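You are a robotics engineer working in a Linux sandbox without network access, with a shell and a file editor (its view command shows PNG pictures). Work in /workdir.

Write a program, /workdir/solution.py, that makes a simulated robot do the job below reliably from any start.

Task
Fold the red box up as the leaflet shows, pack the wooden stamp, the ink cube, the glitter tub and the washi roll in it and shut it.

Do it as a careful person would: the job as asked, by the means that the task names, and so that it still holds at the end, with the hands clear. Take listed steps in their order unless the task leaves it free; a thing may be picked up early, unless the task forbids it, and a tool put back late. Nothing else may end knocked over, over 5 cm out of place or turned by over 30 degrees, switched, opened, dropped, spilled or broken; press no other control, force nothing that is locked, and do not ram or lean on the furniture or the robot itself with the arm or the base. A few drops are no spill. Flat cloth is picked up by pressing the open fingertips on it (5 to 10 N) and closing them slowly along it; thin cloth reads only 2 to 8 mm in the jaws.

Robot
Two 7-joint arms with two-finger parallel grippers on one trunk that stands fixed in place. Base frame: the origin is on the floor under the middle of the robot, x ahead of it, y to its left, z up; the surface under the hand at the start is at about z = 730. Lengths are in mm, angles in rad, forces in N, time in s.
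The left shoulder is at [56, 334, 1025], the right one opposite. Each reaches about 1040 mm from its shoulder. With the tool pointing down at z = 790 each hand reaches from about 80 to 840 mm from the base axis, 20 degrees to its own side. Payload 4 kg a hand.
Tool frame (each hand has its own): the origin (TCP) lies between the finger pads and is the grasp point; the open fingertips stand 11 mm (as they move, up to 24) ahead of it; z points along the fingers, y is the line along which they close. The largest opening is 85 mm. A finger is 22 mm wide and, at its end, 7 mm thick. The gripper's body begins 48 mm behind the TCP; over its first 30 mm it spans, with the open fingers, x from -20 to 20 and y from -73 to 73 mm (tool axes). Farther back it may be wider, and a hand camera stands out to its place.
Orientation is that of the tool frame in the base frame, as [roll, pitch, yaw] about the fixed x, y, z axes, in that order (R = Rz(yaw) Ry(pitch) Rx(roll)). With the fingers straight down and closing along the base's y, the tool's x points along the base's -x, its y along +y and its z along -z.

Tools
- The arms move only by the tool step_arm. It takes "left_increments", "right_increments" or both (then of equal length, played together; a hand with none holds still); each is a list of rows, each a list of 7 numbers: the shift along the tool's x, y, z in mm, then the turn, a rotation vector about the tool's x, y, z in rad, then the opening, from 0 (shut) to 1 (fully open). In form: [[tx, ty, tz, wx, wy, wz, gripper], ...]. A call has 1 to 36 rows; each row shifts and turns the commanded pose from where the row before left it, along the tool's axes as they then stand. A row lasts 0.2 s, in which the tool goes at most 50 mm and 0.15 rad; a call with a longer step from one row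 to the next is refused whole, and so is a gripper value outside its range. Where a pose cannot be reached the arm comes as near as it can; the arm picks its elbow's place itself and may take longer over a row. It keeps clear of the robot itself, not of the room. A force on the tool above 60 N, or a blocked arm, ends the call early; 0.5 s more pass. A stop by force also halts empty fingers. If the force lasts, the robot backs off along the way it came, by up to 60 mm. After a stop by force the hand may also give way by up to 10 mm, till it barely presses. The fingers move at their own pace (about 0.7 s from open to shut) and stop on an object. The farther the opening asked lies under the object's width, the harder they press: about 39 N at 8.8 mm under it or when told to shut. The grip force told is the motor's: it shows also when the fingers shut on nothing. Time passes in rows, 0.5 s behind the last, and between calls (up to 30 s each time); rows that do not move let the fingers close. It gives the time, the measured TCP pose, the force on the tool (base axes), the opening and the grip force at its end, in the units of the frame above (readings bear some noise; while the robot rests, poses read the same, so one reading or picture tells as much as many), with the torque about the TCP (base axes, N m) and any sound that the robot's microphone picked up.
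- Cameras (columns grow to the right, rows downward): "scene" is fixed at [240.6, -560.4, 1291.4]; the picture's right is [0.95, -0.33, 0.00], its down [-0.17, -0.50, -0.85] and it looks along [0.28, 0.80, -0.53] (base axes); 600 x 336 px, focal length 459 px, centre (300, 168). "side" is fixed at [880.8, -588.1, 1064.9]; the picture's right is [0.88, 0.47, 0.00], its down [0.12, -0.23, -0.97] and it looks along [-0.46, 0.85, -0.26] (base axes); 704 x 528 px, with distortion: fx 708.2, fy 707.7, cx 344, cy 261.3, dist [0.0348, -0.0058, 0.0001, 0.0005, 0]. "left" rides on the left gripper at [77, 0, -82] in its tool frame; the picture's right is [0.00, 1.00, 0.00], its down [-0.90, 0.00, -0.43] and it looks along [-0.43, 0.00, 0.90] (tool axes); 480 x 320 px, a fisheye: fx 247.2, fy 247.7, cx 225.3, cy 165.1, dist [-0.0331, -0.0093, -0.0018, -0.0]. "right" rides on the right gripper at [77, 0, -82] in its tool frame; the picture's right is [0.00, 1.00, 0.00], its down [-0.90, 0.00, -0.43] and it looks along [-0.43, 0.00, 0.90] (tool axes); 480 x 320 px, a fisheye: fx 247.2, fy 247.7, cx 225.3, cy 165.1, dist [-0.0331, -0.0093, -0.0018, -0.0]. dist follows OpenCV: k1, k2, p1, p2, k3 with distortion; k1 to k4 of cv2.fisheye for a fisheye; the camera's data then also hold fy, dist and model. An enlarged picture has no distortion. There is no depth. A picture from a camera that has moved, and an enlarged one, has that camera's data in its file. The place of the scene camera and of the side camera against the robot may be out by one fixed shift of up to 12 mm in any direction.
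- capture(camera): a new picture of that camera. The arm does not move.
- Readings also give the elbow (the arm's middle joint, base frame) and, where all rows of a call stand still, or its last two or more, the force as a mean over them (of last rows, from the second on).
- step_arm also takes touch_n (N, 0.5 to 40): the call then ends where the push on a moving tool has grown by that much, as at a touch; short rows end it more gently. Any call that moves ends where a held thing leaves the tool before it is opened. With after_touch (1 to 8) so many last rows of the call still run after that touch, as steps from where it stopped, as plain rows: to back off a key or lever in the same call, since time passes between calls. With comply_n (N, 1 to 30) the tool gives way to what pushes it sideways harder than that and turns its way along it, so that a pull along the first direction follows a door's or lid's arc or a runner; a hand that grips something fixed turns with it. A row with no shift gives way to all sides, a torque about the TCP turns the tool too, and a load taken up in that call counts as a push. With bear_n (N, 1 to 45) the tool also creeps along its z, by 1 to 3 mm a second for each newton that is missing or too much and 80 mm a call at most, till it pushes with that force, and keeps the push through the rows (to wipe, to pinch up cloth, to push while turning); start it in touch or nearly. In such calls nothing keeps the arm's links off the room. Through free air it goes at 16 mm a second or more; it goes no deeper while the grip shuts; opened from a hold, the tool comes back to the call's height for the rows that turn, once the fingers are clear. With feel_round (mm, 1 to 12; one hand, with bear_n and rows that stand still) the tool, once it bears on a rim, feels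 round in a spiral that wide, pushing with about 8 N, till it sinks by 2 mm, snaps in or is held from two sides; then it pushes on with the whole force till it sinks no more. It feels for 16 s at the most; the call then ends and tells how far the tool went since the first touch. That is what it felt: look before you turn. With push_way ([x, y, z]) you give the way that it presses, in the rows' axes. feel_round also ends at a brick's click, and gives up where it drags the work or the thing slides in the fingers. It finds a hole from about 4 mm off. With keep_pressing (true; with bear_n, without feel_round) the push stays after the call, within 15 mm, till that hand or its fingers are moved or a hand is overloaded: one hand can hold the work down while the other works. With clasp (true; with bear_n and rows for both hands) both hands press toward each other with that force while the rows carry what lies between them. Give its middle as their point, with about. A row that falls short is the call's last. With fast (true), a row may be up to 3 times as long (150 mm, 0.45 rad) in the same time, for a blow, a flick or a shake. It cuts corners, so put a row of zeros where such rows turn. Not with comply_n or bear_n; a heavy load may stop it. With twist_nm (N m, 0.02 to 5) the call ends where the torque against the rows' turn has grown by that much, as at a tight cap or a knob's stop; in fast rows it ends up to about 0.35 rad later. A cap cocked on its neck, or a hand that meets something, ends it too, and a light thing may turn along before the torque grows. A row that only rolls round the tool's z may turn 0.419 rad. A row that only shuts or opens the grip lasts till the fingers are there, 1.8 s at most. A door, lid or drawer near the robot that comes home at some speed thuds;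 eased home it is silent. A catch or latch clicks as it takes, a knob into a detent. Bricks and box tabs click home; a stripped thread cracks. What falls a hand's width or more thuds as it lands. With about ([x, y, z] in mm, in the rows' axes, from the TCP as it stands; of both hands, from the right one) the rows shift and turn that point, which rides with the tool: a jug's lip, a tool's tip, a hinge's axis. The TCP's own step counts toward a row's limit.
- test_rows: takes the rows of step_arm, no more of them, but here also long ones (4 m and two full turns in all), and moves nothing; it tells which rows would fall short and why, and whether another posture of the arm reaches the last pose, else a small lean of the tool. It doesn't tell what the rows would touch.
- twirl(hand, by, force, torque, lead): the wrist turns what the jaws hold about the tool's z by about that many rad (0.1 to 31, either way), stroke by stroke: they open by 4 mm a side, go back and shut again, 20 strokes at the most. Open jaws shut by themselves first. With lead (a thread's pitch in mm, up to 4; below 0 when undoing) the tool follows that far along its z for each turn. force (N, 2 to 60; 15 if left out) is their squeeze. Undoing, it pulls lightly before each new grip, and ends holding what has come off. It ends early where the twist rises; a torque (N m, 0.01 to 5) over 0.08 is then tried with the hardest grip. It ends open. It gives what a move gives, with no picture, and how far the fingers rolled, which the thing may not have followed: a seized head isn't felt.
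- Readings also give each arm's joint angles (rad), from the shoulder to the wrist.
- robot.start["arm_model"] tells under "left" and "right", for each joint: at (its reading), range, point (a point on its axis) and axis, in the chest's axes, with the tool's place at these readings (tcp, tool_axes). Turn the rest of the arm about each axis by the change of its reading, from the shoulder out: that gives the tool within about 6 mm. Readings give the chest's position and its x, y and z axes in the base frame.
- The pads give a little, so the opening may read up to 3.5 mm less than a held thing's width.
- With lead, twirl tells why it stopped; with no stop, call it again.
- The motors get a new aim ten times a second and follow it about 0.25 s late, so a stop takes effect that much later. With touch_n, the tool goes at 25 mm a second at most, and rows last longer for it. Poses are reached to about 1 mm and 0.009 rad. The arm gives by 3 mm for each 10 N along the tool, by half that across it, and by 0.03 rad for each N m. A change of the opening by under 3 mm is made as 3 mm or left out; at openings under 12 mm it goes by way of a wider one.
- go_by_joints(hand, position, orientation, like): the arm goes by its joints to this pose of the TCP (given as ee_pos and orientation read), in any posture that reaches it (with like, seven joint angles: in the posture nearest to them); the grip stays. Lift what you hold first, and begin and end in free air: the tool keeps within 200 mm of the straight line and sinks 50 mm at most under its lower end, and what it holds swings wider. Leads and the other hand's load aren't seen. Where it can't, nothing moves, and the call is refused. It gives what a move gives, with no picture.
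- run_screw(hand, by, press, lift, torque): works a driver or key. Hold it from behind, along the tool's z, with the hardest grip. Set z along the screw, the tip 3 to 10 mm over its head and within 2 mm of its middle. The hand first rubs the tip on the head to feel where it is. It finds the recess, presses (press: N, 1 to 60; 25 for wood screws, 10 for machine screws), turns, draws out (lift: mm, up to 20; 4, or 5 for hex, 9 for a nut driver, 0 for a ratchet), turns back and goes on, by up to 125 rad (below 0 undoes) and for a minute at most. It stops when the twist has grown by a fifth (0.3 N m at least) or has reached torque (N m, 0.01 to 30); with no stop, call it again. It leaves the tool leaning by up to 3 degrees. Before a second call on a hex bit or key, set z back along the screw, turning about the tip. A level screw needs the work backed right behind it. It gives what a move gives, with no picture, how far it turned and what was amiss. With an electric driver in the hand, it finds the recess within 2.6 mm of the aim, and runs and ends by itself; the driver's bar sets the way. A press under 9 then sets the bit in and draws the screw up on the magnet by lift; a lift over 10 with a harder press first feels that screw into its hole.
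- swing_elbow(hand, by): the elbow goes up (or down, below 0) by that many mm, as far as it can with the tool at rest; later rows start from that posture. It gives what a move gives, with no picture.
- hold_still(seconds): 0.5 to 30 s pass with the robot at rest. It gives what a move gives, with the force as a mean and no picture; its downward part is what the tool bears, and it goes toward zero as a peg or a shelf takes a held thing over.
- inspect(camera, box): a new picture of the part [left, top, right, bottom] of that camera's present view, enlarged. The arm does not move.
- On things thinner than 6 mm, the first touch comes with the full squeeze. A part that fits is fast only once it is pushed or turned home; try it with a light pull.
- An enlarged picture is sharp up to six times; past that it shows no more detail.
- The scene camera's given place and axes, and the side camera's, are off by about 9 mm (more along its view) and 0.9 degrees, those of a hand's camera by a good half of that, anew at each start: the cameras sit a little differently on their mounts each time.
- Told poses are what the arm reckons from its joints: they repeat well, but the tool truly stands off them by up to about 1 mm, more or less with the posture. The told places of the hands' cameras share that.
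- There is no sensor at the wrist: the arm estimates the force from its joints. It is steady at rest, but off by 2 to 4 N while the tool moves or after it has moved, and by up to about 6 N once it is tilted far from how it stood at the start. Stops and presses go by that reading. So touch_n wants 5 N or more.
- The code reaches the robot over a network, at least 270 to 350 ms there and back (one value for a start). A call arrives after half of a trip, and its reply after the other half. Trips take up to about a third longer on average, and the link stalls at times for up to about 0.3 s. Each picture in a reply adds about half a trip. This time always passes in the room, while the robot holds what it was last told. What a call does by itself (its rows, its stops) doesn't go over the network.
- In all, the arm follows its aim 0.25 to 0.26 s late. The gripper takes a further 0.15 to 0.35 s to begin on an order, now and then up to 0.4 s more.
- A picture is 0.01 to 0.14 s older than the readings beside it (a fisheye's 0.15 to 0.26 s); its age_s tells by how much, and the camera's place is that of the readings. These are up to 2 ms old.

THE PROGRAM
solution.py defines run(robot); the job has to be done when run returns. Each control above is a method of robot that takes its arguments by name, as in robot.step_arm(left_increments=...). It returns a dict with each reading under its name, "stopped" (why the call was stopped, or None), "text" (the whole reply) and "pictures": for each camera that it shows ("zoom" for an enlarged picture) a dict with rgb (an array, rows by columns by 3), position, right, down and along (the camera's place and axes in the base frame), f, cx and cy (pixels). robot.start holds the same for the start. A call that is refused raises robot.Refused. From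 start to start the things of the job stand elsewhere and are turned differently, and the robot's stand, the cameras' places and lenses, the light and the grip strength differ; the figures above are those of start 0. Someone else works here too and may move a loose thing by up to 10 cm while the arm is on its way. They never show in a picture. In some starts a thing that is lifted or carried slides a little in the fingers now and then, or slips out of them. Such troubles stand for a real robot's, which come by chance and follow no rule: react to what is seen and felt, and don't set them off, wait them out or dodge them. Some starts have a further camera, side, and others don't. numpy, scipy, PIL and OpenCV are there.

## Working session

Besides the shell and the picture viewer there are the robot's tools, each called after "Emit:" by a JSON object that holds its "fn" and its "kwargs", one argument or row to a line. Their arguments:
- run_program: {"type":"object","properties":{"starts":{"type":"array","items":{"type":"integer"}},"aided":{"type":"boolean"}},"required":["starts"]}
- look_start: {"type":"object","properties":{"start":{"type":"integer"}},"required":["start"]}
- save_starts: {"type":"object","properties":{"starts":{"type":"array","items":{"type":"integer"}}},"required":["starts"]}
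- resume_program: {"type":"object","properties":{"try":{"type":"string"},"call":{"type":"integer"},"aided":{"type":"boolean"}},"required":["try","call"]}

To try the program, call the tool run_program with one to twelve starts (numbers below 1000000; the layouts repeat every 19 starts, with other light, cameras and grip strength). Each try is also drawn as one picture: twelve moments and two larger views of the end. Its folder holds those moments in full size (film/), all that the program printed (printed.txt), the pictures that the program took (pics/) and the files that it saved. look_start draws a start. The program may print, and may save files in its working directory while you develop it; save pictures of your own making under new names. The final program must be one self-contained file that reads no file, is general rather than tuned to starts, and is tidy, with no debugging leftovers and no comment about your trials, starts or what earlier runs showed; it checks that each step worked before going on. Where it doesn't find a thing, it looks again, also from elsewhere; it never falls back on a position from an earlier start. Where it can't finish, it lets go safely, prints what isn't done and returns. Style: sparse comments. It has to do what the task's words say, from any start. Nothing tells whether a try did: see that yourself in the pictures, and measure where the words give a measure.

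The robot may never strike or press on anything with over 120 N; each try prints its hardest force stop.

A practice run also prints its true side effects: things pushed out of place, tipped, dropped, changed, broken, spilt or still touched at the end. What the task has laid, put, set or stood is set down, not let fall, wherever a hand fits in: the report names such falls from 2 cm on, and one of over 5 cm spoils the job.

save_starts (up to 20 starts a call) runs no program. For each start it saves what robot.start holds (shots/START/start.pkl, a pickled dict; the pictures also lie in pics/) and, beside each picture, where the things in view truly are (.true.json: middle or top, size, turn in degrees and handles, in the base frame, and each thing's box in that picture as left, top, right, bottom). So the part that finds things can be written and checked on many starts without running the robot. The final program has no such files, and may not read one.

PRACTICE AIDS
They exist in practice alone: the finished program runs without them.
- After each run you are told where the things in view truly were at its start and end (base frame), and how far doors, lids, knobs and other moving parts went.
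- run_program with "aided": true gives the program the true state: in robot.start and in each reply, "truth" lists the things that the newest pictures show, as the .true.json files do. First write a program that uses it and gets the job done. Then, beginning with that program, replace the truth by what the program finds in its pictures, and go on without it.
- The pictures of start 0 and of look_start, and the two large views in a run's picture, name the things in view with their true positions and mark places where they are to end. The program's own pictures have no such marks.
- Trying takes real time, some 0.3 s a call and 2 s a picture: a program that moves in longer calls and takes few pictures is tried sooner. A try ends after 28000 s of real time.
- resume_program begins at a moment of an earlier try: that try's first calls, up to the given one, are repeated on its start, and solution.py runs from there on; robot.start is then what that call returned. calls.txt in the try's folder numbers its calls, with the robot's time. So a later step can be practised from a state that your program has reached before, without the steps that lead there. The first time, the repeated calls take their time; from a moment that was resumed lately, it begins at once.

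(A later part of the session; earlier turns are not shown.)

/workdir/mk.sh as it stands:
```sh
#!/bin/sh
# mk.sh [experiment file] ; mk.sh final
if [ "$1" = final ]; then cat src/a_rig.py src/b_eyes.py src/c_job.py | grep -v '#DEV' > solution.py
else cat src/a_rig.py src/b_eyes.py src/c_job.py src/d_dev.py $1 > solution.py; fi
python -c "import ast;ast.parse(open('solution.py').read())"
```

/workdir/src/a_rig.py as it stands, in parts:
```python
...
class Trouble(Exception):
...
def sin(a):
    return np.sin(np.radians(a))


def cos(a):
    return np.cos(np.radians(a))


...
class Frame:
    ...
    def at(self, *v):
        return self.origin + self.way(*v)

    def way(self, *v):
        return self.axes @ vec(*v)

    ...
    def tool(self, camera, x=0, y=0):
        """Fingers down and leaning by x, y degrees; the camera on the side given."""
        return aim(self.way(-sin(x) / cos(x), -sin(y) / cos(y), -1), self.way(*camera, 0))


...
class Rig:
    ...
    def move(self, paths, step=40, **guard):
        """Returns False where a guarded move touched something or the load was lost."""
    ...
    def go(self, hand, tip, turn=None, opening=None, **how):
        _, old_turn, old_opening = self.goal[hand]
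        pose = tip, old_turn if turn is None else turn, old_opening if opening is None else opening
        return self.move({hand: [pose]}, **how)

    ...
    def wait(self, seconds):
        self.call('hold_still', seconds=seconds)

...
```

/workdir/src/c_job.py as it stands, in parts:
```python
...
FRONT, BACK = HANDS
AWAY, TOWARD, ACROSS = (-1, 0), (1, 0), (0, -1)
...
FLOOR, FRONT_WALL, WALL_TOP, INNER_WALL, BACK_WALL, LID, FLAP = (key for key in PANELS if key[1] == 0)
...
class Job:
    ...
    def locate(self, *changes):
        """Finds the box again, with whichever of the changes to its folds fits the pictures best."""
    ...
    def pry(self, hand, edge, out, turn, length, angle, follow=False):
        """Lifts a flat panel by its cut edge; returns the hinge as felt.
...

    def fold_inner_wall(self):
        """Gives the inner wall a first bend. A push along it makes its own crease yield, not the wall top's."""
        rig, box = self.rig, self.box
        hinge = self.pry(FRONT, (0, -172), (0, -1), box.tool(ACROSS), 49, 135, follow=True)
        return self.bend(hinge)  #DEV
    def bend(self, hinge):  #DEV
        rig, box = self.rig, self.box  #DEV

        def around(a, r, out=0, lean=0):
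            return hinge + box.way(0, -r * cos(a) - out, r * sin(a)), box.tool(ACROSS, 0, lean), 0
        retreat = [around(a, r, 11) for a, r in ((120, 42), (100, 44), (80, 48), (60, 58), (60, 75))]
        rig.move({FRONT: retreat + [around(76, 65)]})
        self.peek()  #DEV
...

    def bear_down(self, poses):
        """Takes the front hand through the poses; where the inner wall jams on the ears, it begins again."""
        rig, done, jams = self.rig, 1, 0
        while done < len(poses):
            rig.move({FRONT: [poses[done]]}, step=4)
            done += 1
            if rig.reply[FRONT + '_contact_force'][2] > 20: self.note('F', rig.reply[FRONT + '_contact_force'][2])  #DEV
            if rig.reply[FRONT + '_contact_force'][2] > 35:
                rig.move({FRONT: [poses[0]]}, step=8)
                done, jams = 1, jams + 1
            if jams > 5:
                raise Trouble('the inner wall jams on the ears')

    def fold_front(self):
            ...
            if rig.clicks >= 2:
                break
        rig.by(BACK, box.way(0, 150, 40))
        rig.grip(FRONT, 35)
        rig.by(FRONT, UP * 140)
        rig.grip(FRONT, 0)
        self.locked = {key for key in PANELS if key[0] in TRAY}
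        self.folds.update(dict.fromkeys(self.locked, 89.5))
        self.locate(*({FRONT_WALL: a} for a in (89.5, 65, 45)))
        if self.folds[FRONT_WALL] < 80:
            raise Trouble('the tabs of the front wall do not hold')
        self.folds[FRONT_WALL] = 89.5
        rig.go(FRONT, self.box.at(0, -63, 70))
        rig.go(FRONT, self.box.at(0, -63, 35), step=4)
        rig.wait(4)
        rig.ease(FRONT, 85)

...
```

Emit:
{"fn": "resume_program", "kwargs": {
  "try": "054_start22",
  "call": 134,
  "aided": true
}}

```text
start 22: the program crashed; ended at 400 s after 22 calls; force stops 0; side effects: kitbox is still touched; kitbox inner is still touched; picture: runs/059_start22/film.png
truly, at the start (base frame, mm): red box middle [402.0, 80.0, 732.0], turned -170.0 degrees; wooden stamp middle [661.0, 13.0, 740.0], turned -54.0 degrees; red box inside top [403.0, 78.0, 733.0], turned -170.0 degrees; ink cube middle [583.0, 225.0, 739.0], turned 127.0 degrees; glitter tub middle [700.0, 273.0, 741.0], turned -66.0 degrees; washi roll middle [671.0, 126.0, 740.0], turned 137.0 degrees; red box left front ear middle [490.0, 194.0, 732.0], turned to -0.0 degrees (shut 90.0, open 0.0); red box inner wall middle [377.0, 228.0, 732.0], turned to 0.0 degrees (shut 90.0, open 0.0); red box wall top middle [381.0, 201.0, 732.0], turned to 0.0 degrees (shut 90.0, open 0.0); red box front wall middle [386.0, 174.0, 732.0], turned to -0.0 degrees (shut 90.0, open 0.0); red box left side middle [507.0, 98.0, 732.0], turned to -0.0 degrees (shut 90.0, open 0.0); red box lid middle [434.0, -103.0, 731.0], turned to 0.1 degrees (shut 90.0, open 0.0); red box lid flap middle [449.0, -188.0, 731.0], turned to -0.0 degrees (shut 90.0, open 0.0); red box left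 lid wing middle [529.0, -90.0, 731.0], turned to 0.0 degrees (shut 90.0, open 0.0); red box right lid wing middle [341.0, -123.0, 731.0], turned to 0.0 degrees (shut 90.0, open 0.0); red box back wall middle [419.0, -14.0, 732.0], turned to -0.1 degrees (shut 90.0, open 0.0)
truly, at the end (base frame, mm): red box middle [466.0, -47.0, 731.0], turned -179.0 degrees; wooden stamp middle [650.0, -39.0, 740.0], turned -48.0 degrees; red box inside top [466.0, -49.0, 733.0], turned -179.0 degrees; ink cube middle [583.0, 225.0, 739.0], turned 127.0 degrees; glitter tub middle [700.0, 273.0, 741.0], turned -66.0 degrees; washi roll middle [671.0, 126.0, 740.0], turned 137.0 degrees; red box inner wall middle [464.0, 58.0, 757.0], turned to 31.9 degrees (shut 90.0, open 0.0); red box back wall middle [468.0, -143.0, 731.0], turned to 0.0 degrees (shut 90.0, open 0.0); red box right back ear middle [410.0, -116.0, 758.0], turned to 90.5 degrees (shut 90.0, open 0.0); red box left back ear middle [525.0, -114.0, 758.0], turned to 89.9 degrees (shut 90.0, open 0.0); red box right front ear middle [410.0, 21.0, 759.0], turned to 89.0 degrees (shut 90.0, open 0.0); red box front wall middle [464.0, 49.0, 731.0], turned to -0.1 degrees (shut 90.0, open 0.0); red box left front ear middle [520.0, 23.0, 759.0], turned to 88.2 degrees (shut 90.0, open 0.0); red box wall top middle [464.0, 72.0, 735.0], turned to 94.0 degrees (shut 90.0, open 0.0); red box right side middle [382.0, -49.0, 756.0], turned to 83.6 degrees (shut 90.0, open 0.0); red box left side middle [551.0, -45.0, 756.0], turned to 83.6 degrees (shut 90.0, open 0.0)
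truly, parts that move: red box left front ear turns from 90 (shut) to 0 (open) degrees: -0 at the start, -0 to 88.2 on the way, 88.2 at the end; red box inner wall turns from 90 (shut) to 0 (open) degrees: 0 at the start, 0 to 31.9 on the way, 31.9 at the end; red box wall top turns from 90 (shut) to 0 (open) degrees: 0 at the start, -0.1 to 112 on the way, 94 at the end; red box front wall turns from 90 (shut) to 0 (open) degrees: -0 at the start, -0.1 to 6 on the way, -0.1 at the end; red box left side turns from 90 (shut) to 0 (open) degrees: -0 at the start, -0 to 83.6 on the way, 83.6 at the end; red box lid turns from 90 (shut) to 0 (open) degrees: 0.1 at the start, 0 to 0.1 on the way, -0 at the end; red box lid flap turns from 90 (shut) to 0 (open) degrees: -0 at the start, -0 to -0 on the way, -0 at the end; red box left lid wing turns from 90 (shut) to 0 (open) degrees: 0 at the start, 0 to 0 on the way, 0 at the end

 [4.2, 82.2, 18.1] [-124.5   42.6] [ 1.9 -0.7]
 [1.1, 56.2, 13.6] [-160.7   50.4] [2.3 0.2]
 [1.1, 56.2, 13.6] [-136.7   62.4] [ 2.  -0.6]
 [-0.1, 56.8, 21.0] [-127.4   52.1] [ 0.7 10.9]
 [-0.1, 69.9, 24.9] [-112.5   52.5] [ 5.5 12.2]
 [-0.1, 81.5, 27.7] [-100.3   49.6] [ 8.5 12.6]
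 [-0.1, 92.6, 30.4] [-89.1  43.5] [11.7 11.8]!left hand out of reach, approached as far as the arm can: row 2 (row 2: the arm would meet Traceback (most recent call last):
  File "<frozen runpy>", line 203, in _run_module_as_main
  File "<frozen runpy>", line 88, in _run_code
  File "solution.py", line 1493, in run
    j.bend(j.box.at(0,-123,0))
    ~~~~~~^^^^^^^^^^^^^^^^^^^^
  File "solution.py", line 1162, in bend
    rig.move({FRONT: [around(a, 42 - (a - 76) / 15, 0, 0.6 * (a - 76)) for a in range(76, 133, 7)]}, step=4)
    ~~~~~~~~^^^^^^^^^^^^^^^^^^^^^^^^^^^^^^^^^^^^^^^^^^^^^^^^^^^^^^^^^^^^^^^^^^^^^^^^^^^^^^^^^^^^^^^^^^^^^^^^
  File "solution.py", line 1488, in mv
    _move({FRONT:P[k:k+2]},step)
    ~~~~~^^^^^^^^^^^^^^^^^^^^^^^
  File "solution.py", line 190, in move
    raise Trouble(why or 'a pose was out of reach')
<run_path>.Trouble: a pose was out of reach
```

```bash
cd /workdir && python - <<'E'
p='src/c_job.py';s=open(p).read()
def rep(a,b):
    global s
    assert s.count(a)==1,a
    s=s.replace(a,b)
a=s.index("    def fold_inner_wall");b=s.index("    def bear_down")
s=s[:a]+'''    def fold_inner_wall(self):
        """Gives the inner wall a first bend. A push along it makes its own crease yield, not the wall top's."""
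        rig, box, turn = self.rig, self.box, self.box.tool(ACROSS)
        hinge = self.pry(FRONT, (0, -172), (0, -1), turn, 49, 135, follow=True)
        rig.wait(1)
        rig.move({FRONT: [(hinge + box.way(0, -11 - r * cos(a), r * sin(a)), turn, 0)
                          for a, r in ((120, 42), (100, 44), (80, 48), (60, 58), (50, 85))]})
        rig.go(FRONT, box.at(-45, -170, 150), box.tool(AWAY), 32)
        self.locate(*({WALL_TOP: 6, INNER_WALL: a} for a in (70, 50, 25, 4)))
        return self.folds[WALL_TOP] + self.folds[INNER_WALL] > 40

'''+s[b:]
rep("""        self.locate(*({FRONT_WALL: a} for a in (89.5, 65, 45)))
        if self.folds[FRONT_WALL] < 80:
            raise Trouble('the tabs of the front wall do not hold')
        self.folds[FRONT_WALL] = 89.5
""","""        self.locate(*({FRONT_WALL: a, WALL_TOP: b, INNER_WALL: c}
                      for a, b, c in ((89.5, 89.5, 89.5), (50, 25, 80), (50, 60, 40))))
        if self.folds[FRONT_WALL] < 80:
            raise Trouble('the tabs of the front wall do not hold')
        self.folds.update(dict.fromkeys(self.locked, 89.5))
""")
open(p,'w').write(s)
E
./mk.sh; python dry.py "[0,9]" 0 fold_front | grep fold_front
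```

```text
  fold_front: hand (12, 'llink3', 'rlink3') arms 58 y -519..406 xmax 634 lim 0.42 q6 0.07 q4 1.30 err 0.0 t 434The box is folded, packed and shut.
  fold_front: hand (12, 'llink3', 'rlink3') arms 58 y -518..404 xmax 611 lim 0.37 q6 0.02 q4 1.38 err 0.0 t 495The box is folded, packed and shut.
```

Emit:
{"fn": "run_program", "kwargs": {
  "starts": [22,28,30,33,36,37],
  "aided": true
}}

```text
start 22: the program ran to its end; ended at 929 s after 379 calls; force stops 0; side effects: none; picture: runs/060_start22/film.png
truly, at the start (base frame, mm): red box middle [402.0, 80.0, 732.0], turned -170.0 degrees; wooden stamp middle [661.0, 13.0, 740.0], turned -54.0 degrees; red box inside top [403.0, 78.0, 733.0], turned -170.0 degrees; ink cube middle [583.0, 225.0, 739.0], turned 127.0 degrees; glitter tub middle [700.0, 273.0, 741.0], turned -66.0 degrees; washi roll middle [671.0, 126.0, 740.0], turned 137.0 degrees; red box left front ear middle [490.0, 194.0, 732.0], turned to -0.0 degrees (shut 90.0, open 0.0); red box inner wall middle [377.0, 228.0, 732.0], turned to 0.0 degrees (shut 90.0, open 0.0); red box wall top middle [381.0, 201.0, 732.0], turned to 0.0 degrees (shut 90.0, open 0.0); red box front wall middle [386.0, 174.0, 732.0], turned to -0.0 degrees (shut 90.0, open 0.0); red box left side middle [507.0, 98.0, 732.0], turned to -0.0 degrees (shut 90.0, open 0.0); red box lid middle [434.0, -103.0, 731.0], turned to 0.1 degrees (shut 90.0, open 0.0); red box lid flap middle [449.0, -188.0, 731.0], turned to -0.0 degrees (shut 90.0, open 0.0); red box left lid wing middle [529.0, -90.0, 731.0], turned to 0.0 degrees (shut 90.0, open 0.0); red box right lid wing middle [341.0, -123.0, 731.0], turned to 0.0 degrees (shut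 90.0, open 0.0); red box back wall middle [419.0, -14.0, 732.0], turned to -0.1 degrees (shut 90.0, open 0.0)
truly, at the end (base frame, mm): red box middle [471.0, -48.0, 731.0], turned -180.0 degrees; wooden stamp middle [437.0, -79.0, 743.0], turned 0.0 degrees; red box inside top [471.0, -49.0, 733.0], turned -180.0 degrees; ink cube middle [437.0, -22.0, 742.0], turned -180.0 degrees; glitter tub middle [502.0, -20.0, 744.0], turned 14.0 degrees; washi roll middle [503.0, -78.0, 743.0], turned -144.0 degrees; red box wall top middle [470.0, 21.0, 779.0], turned to 92.1 degrees (shut 90.0, open 0.0); red box left back ear middle [525.0, -116.0, 756.0], turned to 89.4 degrees (shut 90.0, open 0.0); red box back wall middle [471.0, -120.0, 756.0], turned to 87.4 degrees (shut 90.0, open 0.0); red box front wall middle [470.0, 24.0, 756.0], turned to 89.4 degrees (shut 90.0, open 0.0); red box inner wall middle [470.0, 17.0, 756.0], turned to 87.0 degrees (shut 90.0, open 0.0); red box lid flap middle [470.0, 13.0, 758.0], turned to 86.2 degrees (shut 90.0, open 0.0); red box left front ear middle [523.0, 21.0, 756.0], turned to 89.6 degrees (shut 90.0, open 0.0); red box right front ear middle [418.0, 21.0, 756.0], turned to 89.6 degrees (shut 90.0, open 0.0); red box lid middle [471.0, -55.0, 778.0], turned to 93.4 degrees (shut 90.0, open 0.0); red box right back ear middle [416.0, -116.0, 756.0], turned to 89.4 degrees (shut 90.0, open 0.0)
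truly, parts that move: red box left front ear turns from 90 (shut) to 0 (open) degrees: -0 at the start, -27.9 to 147.7 on the way, 89.6 at the end; red box inner wall turns from 90 (shut) to 0 (open) degrees: 0 at the start, 0 to 127.6 on the way, 87 at the end; red box wall top turns from 90 (shut) to 0 (open) degrees: 0 at the start, -0.1 to 93.8 on the way, 92.1 at the end; red box front wall turns from 90 (shut) to 0 (open) degrees: -0 at the start, -0 to 90.6 on the way, 89.4 at the end; red box left side turns from 90 (shut) to 0 (open) degrees: -0 at the start, -0 to 146.6 on the way, 89.6 at the end; red box lid turns from 90 (shut) to 0 (open) degrees: 0.1 at the start, 0 to 93.4 on the way, 93.4 at the end; red box lid flap turns from 90 (shut) to 0 (open) degrees: -0 at the start, -0 to 126.3 on the way, 86.2 at the end; red box left lid wing turns from 90 (shut) to 0 (open) degrees: 0 at the start, 0 to 153.5 on the way, 91.2 at the end

== find_all t=0 <5 box(402,81,189) sup0.96/1178> 
== prepare t=25 | drag l -147.0 90.0 [460,-45,180] <9 box(450,-49,176)> | drag r 272.0 90.0 [460,-45,180] <21 sup0.98/1738> 
== fold_sides t=167 | pry -4.0 7.8 S+=86 FE+=-12 BE+=-12 <27 S+~85 FE+~-11 BE+~-10 box(463,-47,179)> | pry -0.9 9.6 S-=87 BE-=-13 FE-=-13 <31 S-~87 FE-~-11 BE-~-11> 
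== fold_ears t=250 S+=82 BE+=90 <37 BE+~91> S-=81 BE-=90 <39 BE-~91> FE+=89 <45 FE+~90> S-=84 FE-=87 <47 FE-~84> 
== fold_front t=364 | pry -0.6 10.2 IW=70 <51 WT~23 IW~54> | pinch 11.5 [-46,-67,23] 0 !heard: click, click / stopped in row 7 (left hand): the held thing left the tool; the comm | lock 9.6 2 WT=91 FE-=90 FW=89 IW=88 S+=90 S-=90 <53 FW~89 WT~89 IW~90> 
== fold_back t=465 <59 BW~42 floor~42> 
== fold_lid t=518 BW=42 | pry 0.7 6.5 W+=91 <63 W+~92 box(472,-49,180)> | pry -1.4 7.6 W-=92 <67 W-~92> | pry 1.3 10.4 flap=75 <71 flap~73> <73 sup0.71/140> 
== pack t=652 | gripped woo l 60.9 0.0 36 36.0 16.2 <79 sup0.71/209> | down 36.0 [1,0,8] | gripped was l 30 0.0 42 40.8 9.0 <86 sup0.72/205> | down 40.8 [1,1,8] | gripped ink l 47.6 0.0 34 34.1 17.9 | down 34.1 [1,0,8] | gripped gli l 15 0.0 40 39.6 16.5 | down 39.6 [0,0,9] 
== shut_lid t=822 flap=92 L=84 BW=86 <107 BW~86 flap~72 L~84> flap=86 L=93 <109 BW~95 L~82 flap~72> The box is folded, packed and shut.

end t=929

start 28: the program ran to its end; ended at 1257 s after 515 calls; force stops 0; side effects: none; picture: runs/060_start28/film.png
truly, at the start (base frame, mm): red box middle [400.0, -18.0, 732.0], turned 26.0 degrees; wooden stamp middle [634.0, -118.0, 740.0], turned -117.0 degrees; red box inside top [400.0, -17.0, 733.0], turned 26.0 degrees; ink cube middle [662.0, 179.0, 739.0], turned -138.0 degrees; glitter tub middle [553.0, 283.0, 741.0], turned -158.0 degrees; washi roll middle [507.0, 183.0, 740.0], turned 65.0 degrees; red box wall top middle [454.0, -129.0, 732.0], turned to 0.0 degrees (shut 90.0, open 0.0); red box right lid wing middle [404.0, 194.0, 731.0], turned to 0.0 degrees (shut 90.0, open 0.0); red box inner wall middle [465.0, -153.0, 732.0], turned to 0.0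 degrees (shut 90.0, open 0.0); red box front wall middle [442.0, -104.0, 732.0], turned to -0.0 degrees (shut 90.0, open 0.0); red box left front ear middle [348.0, -152.0, 732.0], turned to -0.0 degrees (shut 90.0, open 0.0); red box right front ear middle [538.0, -60.0, 732.0], turned to -0.0 degrees (shut 90.0, open 0.0); red box right back ear middle [454.0, 113.0, 732.0], turned to -0.0 degrees (shut 90.0, open 0.0); red box left side middle [305.0, -64.0, 732.0], turned to -0.0 degrees (shut 90.0, open 0.0); red box right side middle [495.0, 28.0, 732.0], turned to -0.0 degrees (shut 90.0, open 0.0); red box lid flap middle [282.0, 227.0, 731.0], turned to -0.0 degrees (shut 90.0, open 0.0)
truly, at the end (base frame, mm): red box middle [477.0, -47.0, 731.0], turned 180.0 degrees; wooden stamp middle [445.0, -81.0, 743.0], turned -180.0 degrees; red box inside top [477.0, -49.0, 733.0], turned 180.0 degrees; ink cube middle [509.0, -79.0, 742.0], turned -90.0 degrees; glitter tub middle [509.0, -20.0, 744.0], turned -107.0 degrees; washi roll middle [443.0, -18.0, 743.0], turned 130.0 degrees; red box wall top middle [477.0, 22.0, 780.0], turned to 88.1 degrees (shut 90.0, open 0.0); red box left back ear middle [531.0, -116.0, 756.0], turned to 89.4 degrees (shut 90.0, open 0.0); red box back wall middle [477.0, -119.0, 756.0], turned to 88.0 degrees (shut 90.0, open 0.0); red box front wall middle [477.0, 25.0, 756.0], turned to 89.4 degrees (shut 90.0, open 0.0); red box inner wall middle [477.0, 18.0, 756.0], turned to 91.0 degrees (shut 90.0, open 0.0); red box lid flap middle [477.0, 13.0, 757.0], turned to 86.7 degrees (shut 90.0, open 0.0); red box left front ear middle [529.0, 21.0, 756.0], turned to 89.6 degrees (shut 90.0, open 0.0); red box right front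 ear middle [424.0, 21.0, 756.0], turned to 89.6 degrees (shut 90.0, open 0.0); red box lid middle [477.0, -54.0, 778.0], turned to 93.1 degrees (shut 90.0, open 0.0); red box right back ear middle [422.0, -115.0, 756.0], turned to 89.4 degrees (shut 90.0, open 0.0)
truly, parts that move: red box wall top turns from 90 (shut) to 0 (open) degrees: 0 at the start, -0.1 to 89.7 on the way, 88.1 at the end; red box right lid wing turns from 90 (shut) to 0 (open) degrees: 0 at the start, 0 to 150.2 on the way, 89.4 at the end; red box inner wall turns from 90 (shut) to 0 (open) degrees: 0 at the start, 0 to 127.1 on the way, 91 at the end; red box front wall turns from 90 (shut) to 0 (open) degrees: -0 at the start, -0 to 90.6 on the way, 89.4 at the end; red box left front ear turns from 90 (shut) to 0 (open) degrees: -0 at the start, -26.6 to 146.1 on the way, 89.6 at the end; red box right front ear turns from 90 (shut) to 0 (open) degrees: -0 at the start, -27.9 to 147.5 on the way, 89.6 at the end; red box right back ear turns from 90 (shut) to 0 (open) degrees: -0 at the start, -27.9 to 151.7 on the way, 89.4 at the end; red box left side turns from 90 (shut) to 0 (open) degrees: -0 at the start, -0 to 145.7 on the way, 89.4 at the end

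== find_all t=0 <5 box(400,-17,25) sup0.95/975> 
== prepare t=39 | park wooden stamp right [633,-117,730] [660,-310,730] | gripped woo r 44.9 0.0 36 36.1 21.1 | down 36.1 [0,0,8] | park washi roll left [507,184,730] [450,275,730] | gripped was l 45 0.0 42 40.0 14.2 | down 40.0 [0,0,8] | drag r -147.0 90.0 [451,-121,67] <15 box(463,-121,59)> | drag r -147.0 -90.0 [454,-91,99] <19 box(472,-68,86)> | drag r -147.0 70.0 [449,-76,116] <23 box(458,-51,99)> | drag r -147.0 -90.0 [436,-58,140] <27 box(457,-18,107)> | drag l -147.0 90.0 [426,-51,152] <31 box(448,-10,116)> | drag l -147.0 90.0 [421,-49,157] <35 box(420,-26,142)> | drag l -147.0 90.0 [460,-45,180] <39 box(456,-45,173)> | drag r 272.0 90.0 [460,-45,180] <51 sup0.98/1664> 
== fold_sides t=419 | pry -4.2 7.1 S+=87 FE+=-13 BE+=-13 <57 S+~86 FE+~-12 BE+~-11 box(466,-46,179)> | pry -1.0 9.3 S-=86 BE-=-12 FE-=-12 <61 S-~87 FE-~-11 BE-~-11> 
== fold_ears t=504 S+=82 BE+=90 <67 BE+~91> S-=82 BE-=89 <69 BE-~89> FE+=87 <75 FE+~88> FE-=87 <77 FE-~85> 
== fold_front t=618 | pry -1.5 11.0 IW=70 <81 WT~18 IW~58> | pinch 9.2 [-46,-68,23] 0 !heard: click, click | lock 9.7 2 WT=82 FE-=90 IW=97 FW=90 S+=89 S-=89 FE+=90 <83 FW~89 WT~89 IW~90> 
== fold_back t=719 WT=88 IW=91 <89 BW~41 floor~41> 
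== fold_lid t=774 BW=42 | pry 1.3 6.3 W+=90 <93 W+~91 box(474,-47,180)> | pry -1.4 7.8 W-=93 <97 W-~91> | pry -0.1 10.7 flap=75 <101 flap~74> <105 sup0.72/148> 
== pack t=910 | gripped woo r 47.2 0.0 36 36.1 21.8 !stopped in row 8 (right hand): the held thing left the tool; the commanded pose is now the | down 30.8 [217,-84,40] <109 wo-unseen> <111 wo-moved106> | gripped woo r 66.4 0.0 36 36.1 22.3 | down 36.1 [1,1,8] | gripped ink l 56.3 0.0 34 34.1 21.9 | down 34.1 [0,0,8] | gripped was l 45 0.0 42 40.0 14.6 | down 40.0 [1,0,9] | gripped gli l 45 0.0 40 40.0 18.7 !stopped in row 13 (left hand): the force on the tool changed by as much as was asked; the  | down 40.0 [0,0,9] 
== shut_lid t=1150 flap=92 L=82 BW=86 <145 BW~85 flap~72 L~84 sup0.73/122> flap=87 L=93 <147 BW~87 L~93 flap~86> The box is folded, packed and shut.

end t=1256

start 30: the program ran to its end; ended at 1030 s after 417 calls; force stops 0; side effects: none; picture: runs/060_start30/film.png
truly, at the start (base frame, mm): red box middle [487.0, 1.0, 731.0], turned -149.0 degrees; wooden stamp middle [621.0, -169.0, 743.0], turned -174.0 degrees; red box inside top [488.0, 0.0, 733.0], turned -149.0 degrees; ink cube middle [694.0, 205.0, 739.0], turned -29.0 degrees; glitter tub middle [579.0, 205.0, 741.0], turned -166.0 degrees; washi roll middle [609.0, 276.0, 740.0], turned 50.0 degrees; red box back wall middle [536.0, -81.0, 731.0], turned to -0.0 degrees (shut 90.0, open 0.0); red box lid middle [583.0, -159.0, 731.0], turned to 0.0 degrees (shut 90.0, open 0.0); red box right back ear middle [446.0, -135.0, 731.0], turned to 0.0 degrees (shut 90.0, open 0.0); red box right lid wing middle [503.0, -210.0, 731.0], turned to 0.0 degrees (shut 90.0, open 0.0); red box left back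 ear middle [627.0, -26.0, 731.0], turned to 0.0 degrees (shut 90.0, open 0.0); red box left lid wing middle [666.0, -112.0, 731.0], turned to 0.0 degrees (shut 90.0, open 0.0); red box right side middle [397.0, -53.0, 731.0], turned to -0.0 degrees (shut 90.0, open 0.0); red box lid flap middle [627.0, -232.0, 731.0], turned to 0.0 degrees (shut 90.0, open 0.0); red box left side middle [578.0, 56.0, 731.0], turned to 0.0 degrees (shut 90.0, open 0.0); red box left front ear middle [527.0, 139.0, 731.0], turned to -0.0 degrees (shut 90.0, open 0.0)
truly, at the end (base frame, mm): red box middle [514.0, -47.0, 731.0], turned 178.0 degrees; wooden stamp middle [481.0, -87.0, 743.0], turned 88.0 degrees; red box inside top [514.0, -49.0, 733.0], turned 178.0 degrees; ink cube middle [483.0, -18.0, 742.0], turned -92.0 degrees; glitter tub middle [548.0, -81.0, 744.0], turned -110.0 degrees; washi roll middle [547.0, -21.0, 743.0], turned 101.0 degrees; red box wall top middle [516.0, 22.0, 780.0], turned to 88.3 degrees (shut 90.0, open 0.0); red box left back ear middle [567.0, -117.0, 756.0], turned to 89.4 degrees (shut 90.0, open 0.0); red box back wall middle [512.0, -120.0, 756.0], turned to 87.4 degrees (shut 90.0, open 0.0); red box front wall middle [516.0, 25.0, 756.0], turned to 89.4 degrees (shut 90.0, open 0.0); red box inner wall middle [516.0, 18.0, 756.0], turned to 90.9 degrees (shut 90.0, open 0.0); red box lid flap middle [516.0, 13.0, 758.0], turned to 86.3 degrees (shut 90.0, open 0.0); red box left front ear middle [569.0, 20.0, 756.0], turned to 89.6 degrees (shut 90.0, open 0.0); red box right front ear middle [464.0, 23.0, 756.0], turned to 89.6 degrees (shut 90.0, open 0.0); red box lid middle [514.0, -54.0, 779.0], turned to 93.4 degrees (shut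 90.0, open 0.0); red box right back ear middle [458.0, -114.0, 756.0], turned to 89.4 degrees (shut 90.0, open 0.0)
truly, parts that move: red box back wall turns from 90 (shut) to 0 (open) degrees: -0 at the start, -0.9 to 90.7 on the way, 87.4 at the end; red box lid turns from 90 (shut) to 0 (open) degrees: 0 at the start, 0 to 93.4 on the way, 93.4 at the end; red box right back ear turns from 90 (shut) to 0 (open) degrees: 0 at the start, -27.1 to 152.7 on the way, 89.4 at the end; red box right lid wing turns from 90 (shut) to 0 (open) degrees: 0 at the start, 0 to 149.7 on the way, 89.2 at the end; red box left back ear turns from 90 (shut) to 0 (open) degrees: 0 at the start, -24.8 to 150.2 on the way, 89.4 at the end; red box left lid wing turns from 90 (shut) to 0 (open) degrees: 0 at the start, 0 to 155.8 on the way, 92.5 at the end; red box right side turns from 90 (shut) to 0 (open) degrees: -0 at the start, -0 to 145.8 on the way, 89.2 at the end; red box lid flap turns from 90 (shut) to 0 (open) degrees: 0 at the start, 0 to 125 on the way, 86.3 at the end

== find_all t=0 <5 box(486,0,210) sup0.97/1220> 
== prepare t=39 | park wooden stamp right [621,-169,730] [652,-340,730] | gripped woo r 10.2 0.0 46 45.9 25.0 | down 45.9 [0,0,6] | drag r 272.0 90.0 [482,-45,180] <12 box(515,-50,178)> | drag r 272.0 90.0 [482,-45,180] <16 box(496,-44,178)> | park glitter tub left [582,204,730] [471,200,730] | gripped gli l 45 0.0 40 39.9 21.3 | down 39.9 [0,0,8] <27 sup0.94/1663> 
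== fold_sides t=256 | pry -5.8 8.0 S+=87 FE+=-12 BE+=-12 <33 S+~86 FE+~-12 BE+~-12 box(505,-47,178)> | pry -1.2 9.0 S-=86 BE-=-11 FE-=-11 <37 S-~86 FE-~-10 BE-~-10> 
== fold_ears t=340 S+=82 BE+=91 <43 BE+~91> S-=80 BE-=89 <45 BE-~90> FE+=88 <51 FE+~89> S-=83 FE-=86 <53 FE-~87> 
== fold_front t=452 | pry -0.0 11.2 IW=67 <57 WT~30 IW~44> | pinch 9.9 [-46,-68,25] 0 !heard: click, click | lock 9.6 2 WT=84 FE-=90 IW=95 FW=89 S+=89 S-=89 <59 FW~88 WT~89 IW~90> 
== fold_back t=552 WT=89 IW=91 <65 BW~40 floor~40> 
== fold_lid t=605 BW=41 | pry 0.1 6.3 W+=89 <69 W+~90 box(513,-47,179)> | pry -2.2 7.5 W-=93 <73 W-~93> | pry -0.2 10.5 flap=74 <77 flap~73> 
== pack t=737 | gripped woo r 44.4 0.0 46 45.9 23.7 !stopped in row 13 (right hand): the force on the tool changed by as much as was asked; the | down 45.9 [1,0,9] <86 wo-moved13> | gripped gli l 45 0.0 40 39.9 20.6 | down 39.9 [1,0,8] | gripped ink l 341.5 0.0 34 34.0 24.2 !stopped in row 13 (left hand): the force on the tool changed by as much as was asked; the  | down 34.0 [0,0,9] | gripped was l 45 0.0 42 39.6 13.7 | down 39.6 [0,0,8] 
== shut_lid t=925 flap=92 L=84 BW=86 <113 BW~84 flap~90 L~86> flap=86 L=93 <115 BW~95 L~82 flap~72> The box is folded, packed and shut.

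end t=1030

start 33: the program ran to its end; ended at 1096 s after 458 calls; force stops 0; side effects: none; picture: runs/060_start33/film.png
truly, at the start (base frame, mm): red box middle [360.0, 112.0, 732.0], turned -21.0 degrees; wooden stamp middle [591.0, -1.0, 740.0], turned -62.0 degrees; red box inside top [361.0, 113.0, 733.0], turned -21.0 degrees; ink cube middle [513.0, -111.0, 739.0], turned -60.0 degrees; glitter tub middle [646.0, 260.0, 741.0], turned 133.0 degrees; washi roll middle [615.0, 164.0, 740.0], turned -27.0 degrees; red box lid flap middle [458.0, 366.0, 731.0], turned to -0.0 degrees (shut 90.0, open 0.0); red box lid middle [427.0, 286.0, 731.0], turned to 0.1 degrees (shut 90.0, open 0.0); red box right lid wing middle [517.0, 254.0, 731.0], turned to 0.0 degrees (shut 90.0, open 0.0); red box left lid wing middle [339.0, 322.0, 731.0], turned to 0.0 degrees (shut 90.0, open 0.0); red box right front ear middle [424.0, -17.0, 732.0], turned to -0.0 degrees (shut 90.0, open 0.0); red box back wall middle [395.0, 201.0, 732.0], turned to -0.1 degrees (shut 90.0, open 0.0); red box right back ear middle [493.0, 163.0, 732.0], turned to -0.0 degrees (shut 90.0, open 0.0); red box inner wall middle [306.0, -29.0, 732.0], turned to 0.0 degrees (shut 90.0, open 0.0); red box wall top middle [316.0, -3.0, 732.0], turned to 0.0 degrees (shut 90.0, open 0.0); red box left back ear middle [296.0, 238.0, 732.0], turned to -0.0 degrees (shut 90.0, open 0.0)
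truly, at the end (base frame, mm): red box middle [474.0, -43.0, 731.0], turned -178.0 degrees; wooden stamp middle [442.0, -82.0, 743.0], turned -178.0 degrees; red box inside top [474.0, -45.0, 733.0], turned -178.0 degrees; ink cube middle [508.0, -74.0, 742.0], turned 1.0 degrees; glitter tub middle [507.0, -16.0, 744.0], turned -173.0 degrees; washi roll middle [440.0, -18.0, 743.0], turned 37.0 degrees; red box wall top middle [472.0, 25.0, 779.0], turned to 90.9 degrees (shut 90.0, open 0.0); red box left back ear middle [530.0, -110.0, 756.0], turned to 89.4 degrees (shut 90.0, open 0.0); red box back wall middle [476.0, -116.0, 756.0], turned to 87.7 degrees (shut 90.0, open 0.0); red box front wall middle [472.0, 28.0, 756.0], turned to 89.4 degrees (shut 90.0, open 0.0); red box inner wall middle [472.0, 21.0, 756.0], turned to 88.3 degrees (shut 90.0, open 0.0); red box lid flap middle [472.0, 17.0, 756.0], turned to 85.9 degrees (shut 90.0, open 0.0); red box left front ear middle [524.0, 27.0, 756.0], turned to 89.6 degrees (shut 90.0, open 0.0); red box right front ear middle [419.0, 24.0, 756.0], turned to 89.6 degrees (shut 90.0, open 0.0); red box lid middle [474.0, -50.0, 778.0], turned to 93.8 degrees (shut 90.0, open 0.0); red box right back ear middle [421.0, -113.0, 756.0], turned to 89.4 degrees (shut 90.0, open 0.0)
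truly, parts that move: red box lid flap turns from 90 (shut) to 0 (open) degrees: -0 at the start, -0 to 126.4 on the way, 85.9 at the end; red box lid turns from 90 (shut) to 0 (open) degrees: 0.1 at the start, -0 to 93.8 on the way, 93.8 at the end; red box right lid wing turns from 90 (shut) to 0 (open) degrees: 0 at the start, 0 to 151.2 on the way, 90 at the end; red box left lid wing turns from 90 (shut) to 0 (open) degrees: 0 at the start, 0 to 155.1 on the way, 92.1 at the end; red box right front ear turns from 90 (shut) to 0 (open) degrees: -0 at the start, -27.5 to 147.2 on the way, 89.6 at the end; red box back wall turns from 90 (shut) to 0 (open) degrees: -0.1 at the start, -0.3 to 90.9 on the way, 87.7 at the end; red box right back ear turns from 90 (shut) to 0 (open) degrees: -0 at the start, -27.4 to 152.2 on the way, 89.4 at the end; red box inner wall turns from 90 (shut) to 0 (open) degrees: 0 at the start, 0 to 127.6 on the way, 88.3 at the end

== find_all t=0 <5 box(360,111,338) sup0.98/963> 
== prepare t=39 | park ink cube left [513,-111,730] [660,50,730] | gripped ink l 71.3 0.0 34 33.9 23.2 | down 33.9 [0,1,8] | park wooden stamp right [589,-1,730] [660,-310,730] | gripped woo r 8.0 0.0 36 35.8 20.5 !stopped in row 8 (right hand): the force on the tool changed by as much as was asked; the  | down 35.8 [0,0,8] | drag l 272.0 -90.0 [351,-126,298] <15 box(365,-116,302)> | drag r 272.0 -110.0 [346,-92,261] <19 box(362,-104,267)> | drag r 272.0 -90.0 [360,-62,227] <23 box(359,-83,234)> <25 in-ERR8> | drag r 272.0 90.0 [433,-50,194] <27 box(406,-66,205)> | drag l -147.0 90.0 [460,-45,180] <31 box(454,-40,181)> <39 sup0.98/1660> 
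== fold_sides t=342 | pry -5.2 8.3 S+=87 FE+=-12 BE+=-12 <45 S+~87 FE+~-12 BE+~-11 box(463,-42,181)> | pry -1.9 9.5 S-=87 BE-=-13 FE-=-13 <49 S-~87 FE-~-11 BE-~-11> 
== fold_ears t=423 S+=83 BE+=91 <55 BE+~93> S-=83 BE-=89 <57 BE-~91> FE+=87 <63 FE+~88> FE-=89 <65 FE-~90> 
== fold_front t=534 | pry 0.4 10.7 IW=70 <69 WT~24 IW~53> | pinch 9.3 [-47,-69,23] 0 !heard: click, click | lock 9.6 2 WT=82 IW=97 FW=90 S+=89 S-=89 FE+=90 <71 FW~89 WT~89 IW~90> 
== fold_back t=630 WT=91 IW=88 <77 BW~41 floor~42> 
== fold_lid t=684 BW=42 | pry -0.1 5.8 W+=90 <81 W+~91 box(470,-45,183)> | pry -1.6 8.0 W-=93 <85 W-~91> | pry 0.5 10.4 flap=75 <89 flap~74 sup0.68/75> <93 sup0.73/116> 
== pack t=819 | gripped woo r 29.5 0.0 36 35.8 19.8 !stopped in row 13 (right hand): the force on the tool changed by as much as was asked; the | down 35.8 [-1,1,8] | gripped ink l 70.1 0.0 34 33.9 20.4 | down 33.9 [0,0,9] | gripped was l 45 0.0 42 40.3 12.5 !stopped in row 13 (left hand): the force on the tool changed by as much as was asked; the  | down 40.3 [0,0,9] | gripped gli l 45 0.0 40 39.7 20.1 | down 39.7 [1,0,8] 
== shut_lid t=994 flap=92 L=83 BW=86 <125 BW~86 flap~72 L~84> flap=86 L=94 <127 BW~97 L~81 flap~90> The box is folded, packed and shut.

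end t=1096

start 36: the program ran to its end; ended at 1138 s after 504 calls; force stops 0; side effects: none; picture: runs/060_start36/film.png
truly, at the start (base frame, mm): red box middle [371.0, -25.0, 732.0], turned 14.0 degrees; wooden stamp middle [661.0, 47.0, 740.0], turned 89.0 degrees; red box inside top [370.0, -23.0, 733.0], turned 14.0 degrees; ink cube middle [584.0, 74.0, 739.0], turned 30.0 degrees; glitter tub middle [585.0, 345.0, 741.0], turned -171.0 degrees; washi roll middle [534.0, 186.0, 740.0], turned 71.0 degrees; red box right lid wing middle [418.0, 182.0, 731.0], turned to 0.0 degrees (shut 90.0, open 0.0); red box lid flap middle [306.0, 240.0, 731.0], turned to -0.0 degrees (shut 90.0, open 0.0); red box lid middle [326.0, 156.0, 731.0], turned to 0.1 degrees (shut 90.0, open 0.0); red box right back ear middle [450.0, 93.0, 732.0], turned to -0.0 degrees (shut 90.0, open 0.0); red box wall top middle [400.0, -144.0, 732.0], turned to 0.0 degrees (shut 90.0, open 0.0); red box front wall middle [394.0, -118.0, 732.0], turned to -0.0 degrees (shut 90.0, open 0.0); red box inner wall middle [407.0, -170.0, 732.0], turned to 0.0 degrees (shut 90.0, open 0.0); red box right front ear middle [497.0, -94.0, 732.0], turned to -0.0 degrees (shut 90.0, open 0.0); red box right side middle [473.0, 1.0, 732.0], turned to -0.0 degrees (shut 90.0, open 0.0); red box back wall middle [348.0, 68.0, 732.0], turned to -0.1 degrees (shut 90.0, open 0.0)
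truly, at the end (base frame, mm): red box middle [468.0, -45.0, 731.0], turned -180.0 degrees; wooden stamp middle [435.0, -77.0, 743.0], turned -180.0 degrees; red box inside top [468.0, -47.0, 733.0], turned -180.0 degrees; ink cube middle [501.0, -78.0, 742.0], turned 89.0 degrees; glitter tub middle [502.0, -19.0, 744.0], turned -127.0 degrees; washi roll middle [435.0, -18.0, 743.0], turned 135.0 degrees; red box wall top middle [467.0, 23.0, 780.0], turned to 89.3 degrees (shut 90.0, open 0.0); red box left back ear middle [523.0, -113.0, 756.0], turned to 89.4 degrees (shut 90.0, open 0.0); red box back wall middle [468.0, -118.0, 756.0], turned to 87.3 degrees (shut 90.0, open 0.0); red box front wall middle [467.0, 27.0, 756.0], turned to 89.4 degrees (shut 90.0, open 0.0); red box lid flap middle [467.0, 15.0, 761.0], turned to 87.2 degrees (shut 90.0, open 0.0); red box inner wall middle [467.0, 20.0, 756.0], turned to 89.9 degrees (shut 90.0, open 0.0); red box left front ear middle [520.0, 24.0, 756.0], turned to 89.6 degrees (shut 90.0, open 0.0); red box right front ear middle [415.0, 23.0, 756.0], turned to 89.6 degrees (shut 90.0, open 0.0); red box lid middle [468.0, -52.0, 780.0], turned to 92.4 degrees (shut 90.0, open 0.0); red box right back ear middle [413.0, -114.0, 756.0], turned to 89.4 degrees (shut 90.0, open 0.0)
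truly, parts that move: red box right lid wing turns from 90 (shut) to 0 (open) degrees: 0 at the start, 0 to 151 on the way, 89.9 at the end; red box lid flap turns from 90 (shut) to 0 (open) degrees: -0 at the start, -1.4 to 126.7 on the way, 87.2 at the end; red box lid turns from 90 (shut) to 0 (open) degrees: 0.1 at the start, -0 to 93 on the way, 92.4 at the end; red box right back ear turns from 90 (shut) to 0 (open) degrees: -0 at the start, -27.9 to 152.2 on the way, 89.4 at the end; red box wall top turns from 90 (shut) to 0 (open) degrees: 0 at the start, -0.1 to 90.8 on the way, 89.3 at the end; red box front wall turns from 90 (shut) to 0 (open) degrees: -0 at the start, -0 to 90.7 on the way, 89.4 at the end; red box inner wall turns from 90 (shut) to 0 (open) degrees: 0 at the start, 0 to 125.6 on the way, 89.9 at the end; red box right front ear turns from 90 (shut) to 0 (open) degrees: -0 at the start, -27.9 to 147.6 on the way, 89.6 at the end

== find_all t=0 <5 box(371,-24,13) sup0.95/982> 
== prepare t=25 | park ink cube left [586,72,730] [630,140,730] | gripped ink l 56.2 0.0 34 34.0 25.4 | down 34.0 [0,0,8] | park washi roll left [535,185,730] [585,215,730] <10 wo-ERR8> | gripped was l 45 0.0 42 39.6 11.4 | down 39.6 [1,0,8] | drag r -147.0 90.0 [445,-131,55] <15 box(451,-133,46)> | drag r -147.0 90.0 [455,-103,87] <19 box(476,-85,76)> | drag r -147.0 70.0 [449,-75,117] <23 box(458,-48,96)> | drag r -147.0 -90.0 [437,-59,138] <27 box(458,-16,105)> | drag l -147.0 90.0 [431,-55,146] | drag l -147.0 90.0 [426,-52,151] <35 box(441,-6,121)> | drag l -147.0 90.0 [418,-48,163] <39 box(420,-41,155)> | drag l -147.0 90.0 [460,-45,180] <43 box(453,-47,174)> | drag r 272.0 90.0 [460,-45,180] <55 sup0.98/1732> 
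== fold_sides t=393 | pry -5.0 8.4 S+=87 FE+=-13 BE+=-13 <61 S+~86 FE+~-13 BE+~-12 box(461,-47,180)> | pry -1.7 9.5 S-=87 BE-=-13 FE-=-13 <65 S-~87 FE-~-12 BE-~-12> 
== fold_ears t=472 S+=83 BE+=91 <71 BE+~90> S-=82 BE-=89 <73 BE-~89> FE+=87 <79 FE+~88> FE-=89 <81 FE-~89> 
== fold_front t=583 | pry -0.5 10.9 IW=68 <85 WT~21 IW~55> | pinch 9.2 [-46,-69,25] 0 !heard: click, click / stopped in row 7 (left hand): the held thing left the tool; the comm | lock 9.2 2 WT=86 IW=93 FW=89 S+=89 S-=89 FE+=90 <87 FW~89 WT~89 IW~90> 
== fold_back t=682 WT=90 IW=90 <93 BW~41 floor~41> 
== fold_lid t=736 BW=41 | pry -0.1 5.9 W+=90 <97 W+~90 box(467,-49,181)> | pry -1.9 8.0 W-=93 <101 W-~93> | pry 0.9 10.0 flap=75 <105 flap~75> 
== pack t=869 | gripped woo l 25.3 0.0 36 36.0 26.0 !stopped in row 13 (left hand): the force on the tool changed by as much as was asked; the  | down 36.0 [0,0,9] | gripped ink l 57.8 0.0 34 34.4 25.0 !stopped in row 13 (left hand): the force on the tool changed by as much as was asked; the  | down 34.0 [0,0,8] | gripped was l 45 0.0 42 39.2 13.8 !stopped in row 13 (left hand): the force on the tool changed by as much as was asked; the  | down 39.2 [1,0,8] | gripped gli l 45 0.0 40 40.0 20.5 | down 40.0 [1,0,8] 
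== shut_lid t=1037 flap=92 L=83 BW=86 <141 BW~85 flap~90 L~84> flap=87 L=92 <143 BW~86 L~93 flap~86> The box is folded, packed and shut.

end t=1138

start 37: the program ran to its end; ended at 1136 s after 490 calls; force stops 0; side effects: none; picture: runs/060_start37/film.png
truly, at the start (base frame, mm): red box middle [470.0, 216.0, 731.0], turned 143.0 degrees; wooden stamp middle [482.0, -174.0, 740.0], turned 103.0 degrees; red box inside top [469.0, 215.0, 733.0], turned 143.0 degrees; ink cube middle [599.0, -106.0, 739.0], turned 111.0 degrees; glitter tub middle [634.0, 24.0, 741.0], turned -4.0 degrees; washi roll middle [551.0, -9.0, 740.0], turned 59.0 degrees; red box front wall middle [527.0, 293.0, 731.0], turned to -0.0 degrees (shut 90.0, open 0.0); red box wall top middle [543.0, 315.0, 731.0], turned to -0.0 degrees (shut 90.0, open 0.0); red box right side middle [385.0, 279.0, 731.0], turned to -0.0 degrees (shut 90.0, open 0.0); red box right front ear middle [443.0, 357.0, 731.0], turned to -0.0 degrees (shut 90.0, open 0.0); red box inner wall middle [559.0, 336.0, 731.0], turned to 0.0 degrees (shut 90.0, open 0.0); red box left side middle [555.0, 153.0, 731.0], turned to -0.0 degrees (shut 90.0, open 0.0); red box back wall middle [413.0, 139.0, 731.0], turned to -0.0 degrees (shut 90.0, open 0.0); red box left front ear middle [613.0, 231.0, 731.0], turned to -0.0 degrees (shut 90.0, open 0.0); red box right back ear middle [329.0, 202.0, 731.0], turned to 0.0 degrees (shut 90.0, open 0.0); red box left back ear middle [498.0, 77.0, 731.0], turned to 0.0 degrees (shut 90.0, open 0.0)
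truly, at the end (base frame, mm): red box middle [491.0, -45.0, 731.0], turned -179.0 degrees; wooden stamp middle [527.0, -87.0, 743.0], turned 0.0 degrees; red box inside top [491.0, -47.0, 733.0], turned -179.0 degrees; ink cube middle [526.0, -16.0, 742.0], turned 0.0 degrees; glitter tub middle [461.0, -73.0, 744.0], turned -80.0 degrees; washi roll middle [460.0, -18.0, 743.0], turned -16.0 degrees; red box wall top middle [491.0, 24.0, 780.0], turned to 89.2 degrees (shut 90.0, open 0.0); red box left back ear middle [547.0, -113.0, 756.0], turned to 89.5 degrees (shut 90.0, open 0.0); red box back wall middle [492.0, -118.0, 756.0], turned to 87.4 degrees (shut 90.0, open 0.0); red box front wall middle [491.0, 27.0, 756.0], turned to 89.4 degrees (shut 90.0, open 0.0); red box inner wall middle [491.0, 20.0, 756.0], turned to 90.0 degrees (shut 90.0, open 0.0); red box lid flap middle [491.0, 15.0, 759.0], turned to 86.5 degrees (shut 90.0, open 0.0); red box left front ear middle [543.0, 24.0, 756.0], turned to 89.6 degrees (shut 90.0, open 0.0); red box right front ear middle [438.0, 23.0, 756.0], turned to 89.6 degrees (shut 90.0, open 0.0); red box lid middle [491.0, -52.0, 779.0], turned to 93.2 degrees (shut 90.0, open 0.0); red box right back ear middle [437.0, -114.0, 756.0], turned to 89.4 degrees (shut 90.0, open 0.0)
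truly, parts that move: red box front wall turns from 90 (shut) to 0 (open) degrees: -0 at the start, -0 to 90.6 on the way, 89.4 at the end; red box wall top turns from 90 (shut) to 0 (open) degrees: -0 at the start, -0 to 90.7 on the way, 89.2 at the end; red box right side turns from 90 (shut) to 0 (open) degrees: -0 at the start, -0 to 145.6 on the way, 89.2 at the end; red box right front ear turns from 90 (shut) to 0 (open) degrees: -0 at the start, -26.4 to 148.6 on the way, 89.6 at the end; red box inner wall turns from 90 (shut) to 0 (open) degrees: 0 at the start, 0 to 125.8 on the way, 90 at the end; red box left side turns from 90 (shut) to 0 (open) degrees: -0 at the start, -0 to 146.1 on the way, 89.4 at the end; red box back wall turns from 90 (shut) to 0 (open) degrees: -0 at the start, -0.8 to 91.1 on the way, 87.4 at the end; red box left front ear turns from 90 (shut) to 0 (open) degrees: -0 at the start, -27.8 to 146.9 on the way, 89.6 at the end

== find_all t=0 <5 box(469,216,143) sup0.96/1074> 
== prepare t=26 | park wooden stamp right [482,-172,730] [620,-340,730] <7 wo-ERR72 wo-moved17> | gripped woo r 13.5 0.0 36 14.7 0.2 <9 wo-moved73> | park wooden stamp right [400,-132,730] [395,-415,730] | gripped woo r 30.8 0.0 36 36.0 23.9 | down 36.0 [0,-1,8] | park ink cube right [602,-104,730] [650,-325,730] | gripped ink r 91.6 -0.0 34 33.9 23.6 !stopped in row 8 (right hand): the force on the tool changed by as much as was asked; the  | down 33.9 [0,0,8] | park washi roll right [553,-11,730] [590,-385,730] | gripped was r 45 0.0 42 39.9 14.7 | down 39.9 [0,0,8] | park glitter tub right [637,28,730] [515,-430,730] | gripped gli r 45 0.0 40 39.2 19.6 | down 39.2 [-1,0,8] | drag l -147.0 90.0 [465,-45,180] <27 box(480,-46,184)> | drag r 272.0 90.0 [465,-45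,180] <31 box(474,-45,180)> <39 sup0.97/1715> 
== fold_sides t=342 | pry -5.4 7.6 S+=86 FE+=-12 BE+=-12 <45 S+~87 FE+~-11 BE+~-10 box(482,-46,179)> | pry -1.7 9.6 S-=87 BE-=-13 FE-=-13 <49 S-~88 FE-~-11 BE-~-11> 
== fold_ears t=424 S+=83 BE+=89 <55 BE+~90> S-=80 BE-=90 <57 BE-~91> FE+=88 <63 FE+~89> FE-=87 <65 FE-~89> 
== fold_front t=536 | pry -0.0 10.9 IW=69 <69 WT~23 IW~54> | pinch 9.1 [-47,-69,25] 0 !heard: click, click / stopped in row 1 (left hand): the held thing left the tool; the comm | lock 9.4 2 WT=88 FE-=90 IW=92 FW=89 S+=89 S-=89 <71 FW~89 WT~89 IW~90> 
== fold_back t=639 <77 BW~41 floor~41> 
== fold_lid t=692 BW=42 | pry -0.2 6.6 W+=6 <81 W+~-1 box(492,-47,181)> | pry 1.5 7.6 W+=97 <83 W+~91 sup0.69/106> | pry -2.2 8.0 W-=92 <87 W-~94 sup0.73/134> | pry -0.0 10.2 flap=74 <91 flap~74> <93 sup0.75/153> 
== pack t=858 | gripped gli r 45 0.0 40 39.2 19.0 !stopped in row 13 (right hand): the force on the tool changed by as much as was asked; the | down 38.8 [1,0,14] <104 wo-ERR11 wo-moved13> | gripped woo r 32.5 0.0 36 36.0 24.6 !stopped in row 13 (right hand): the force on the tool changed by as much as was asked; the | down 36.0 [0,0,9] <107 wo-moved14> | gripped was r 45 0.0 42 39.5 13.1 | down 39.5 [0,1,8] | gripped ink r 8.0 0.0 34 33.9 23.8 | down 33.9 [0,0,8] 
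== shut_lid t=1030 flap=92 L=84 BW=86 <127 BW~86 flap~90 L~85> flap=86 L=93 <129 BW~86 L~94 flap~86> The box is folded, packed and shut.

end t=1136
```

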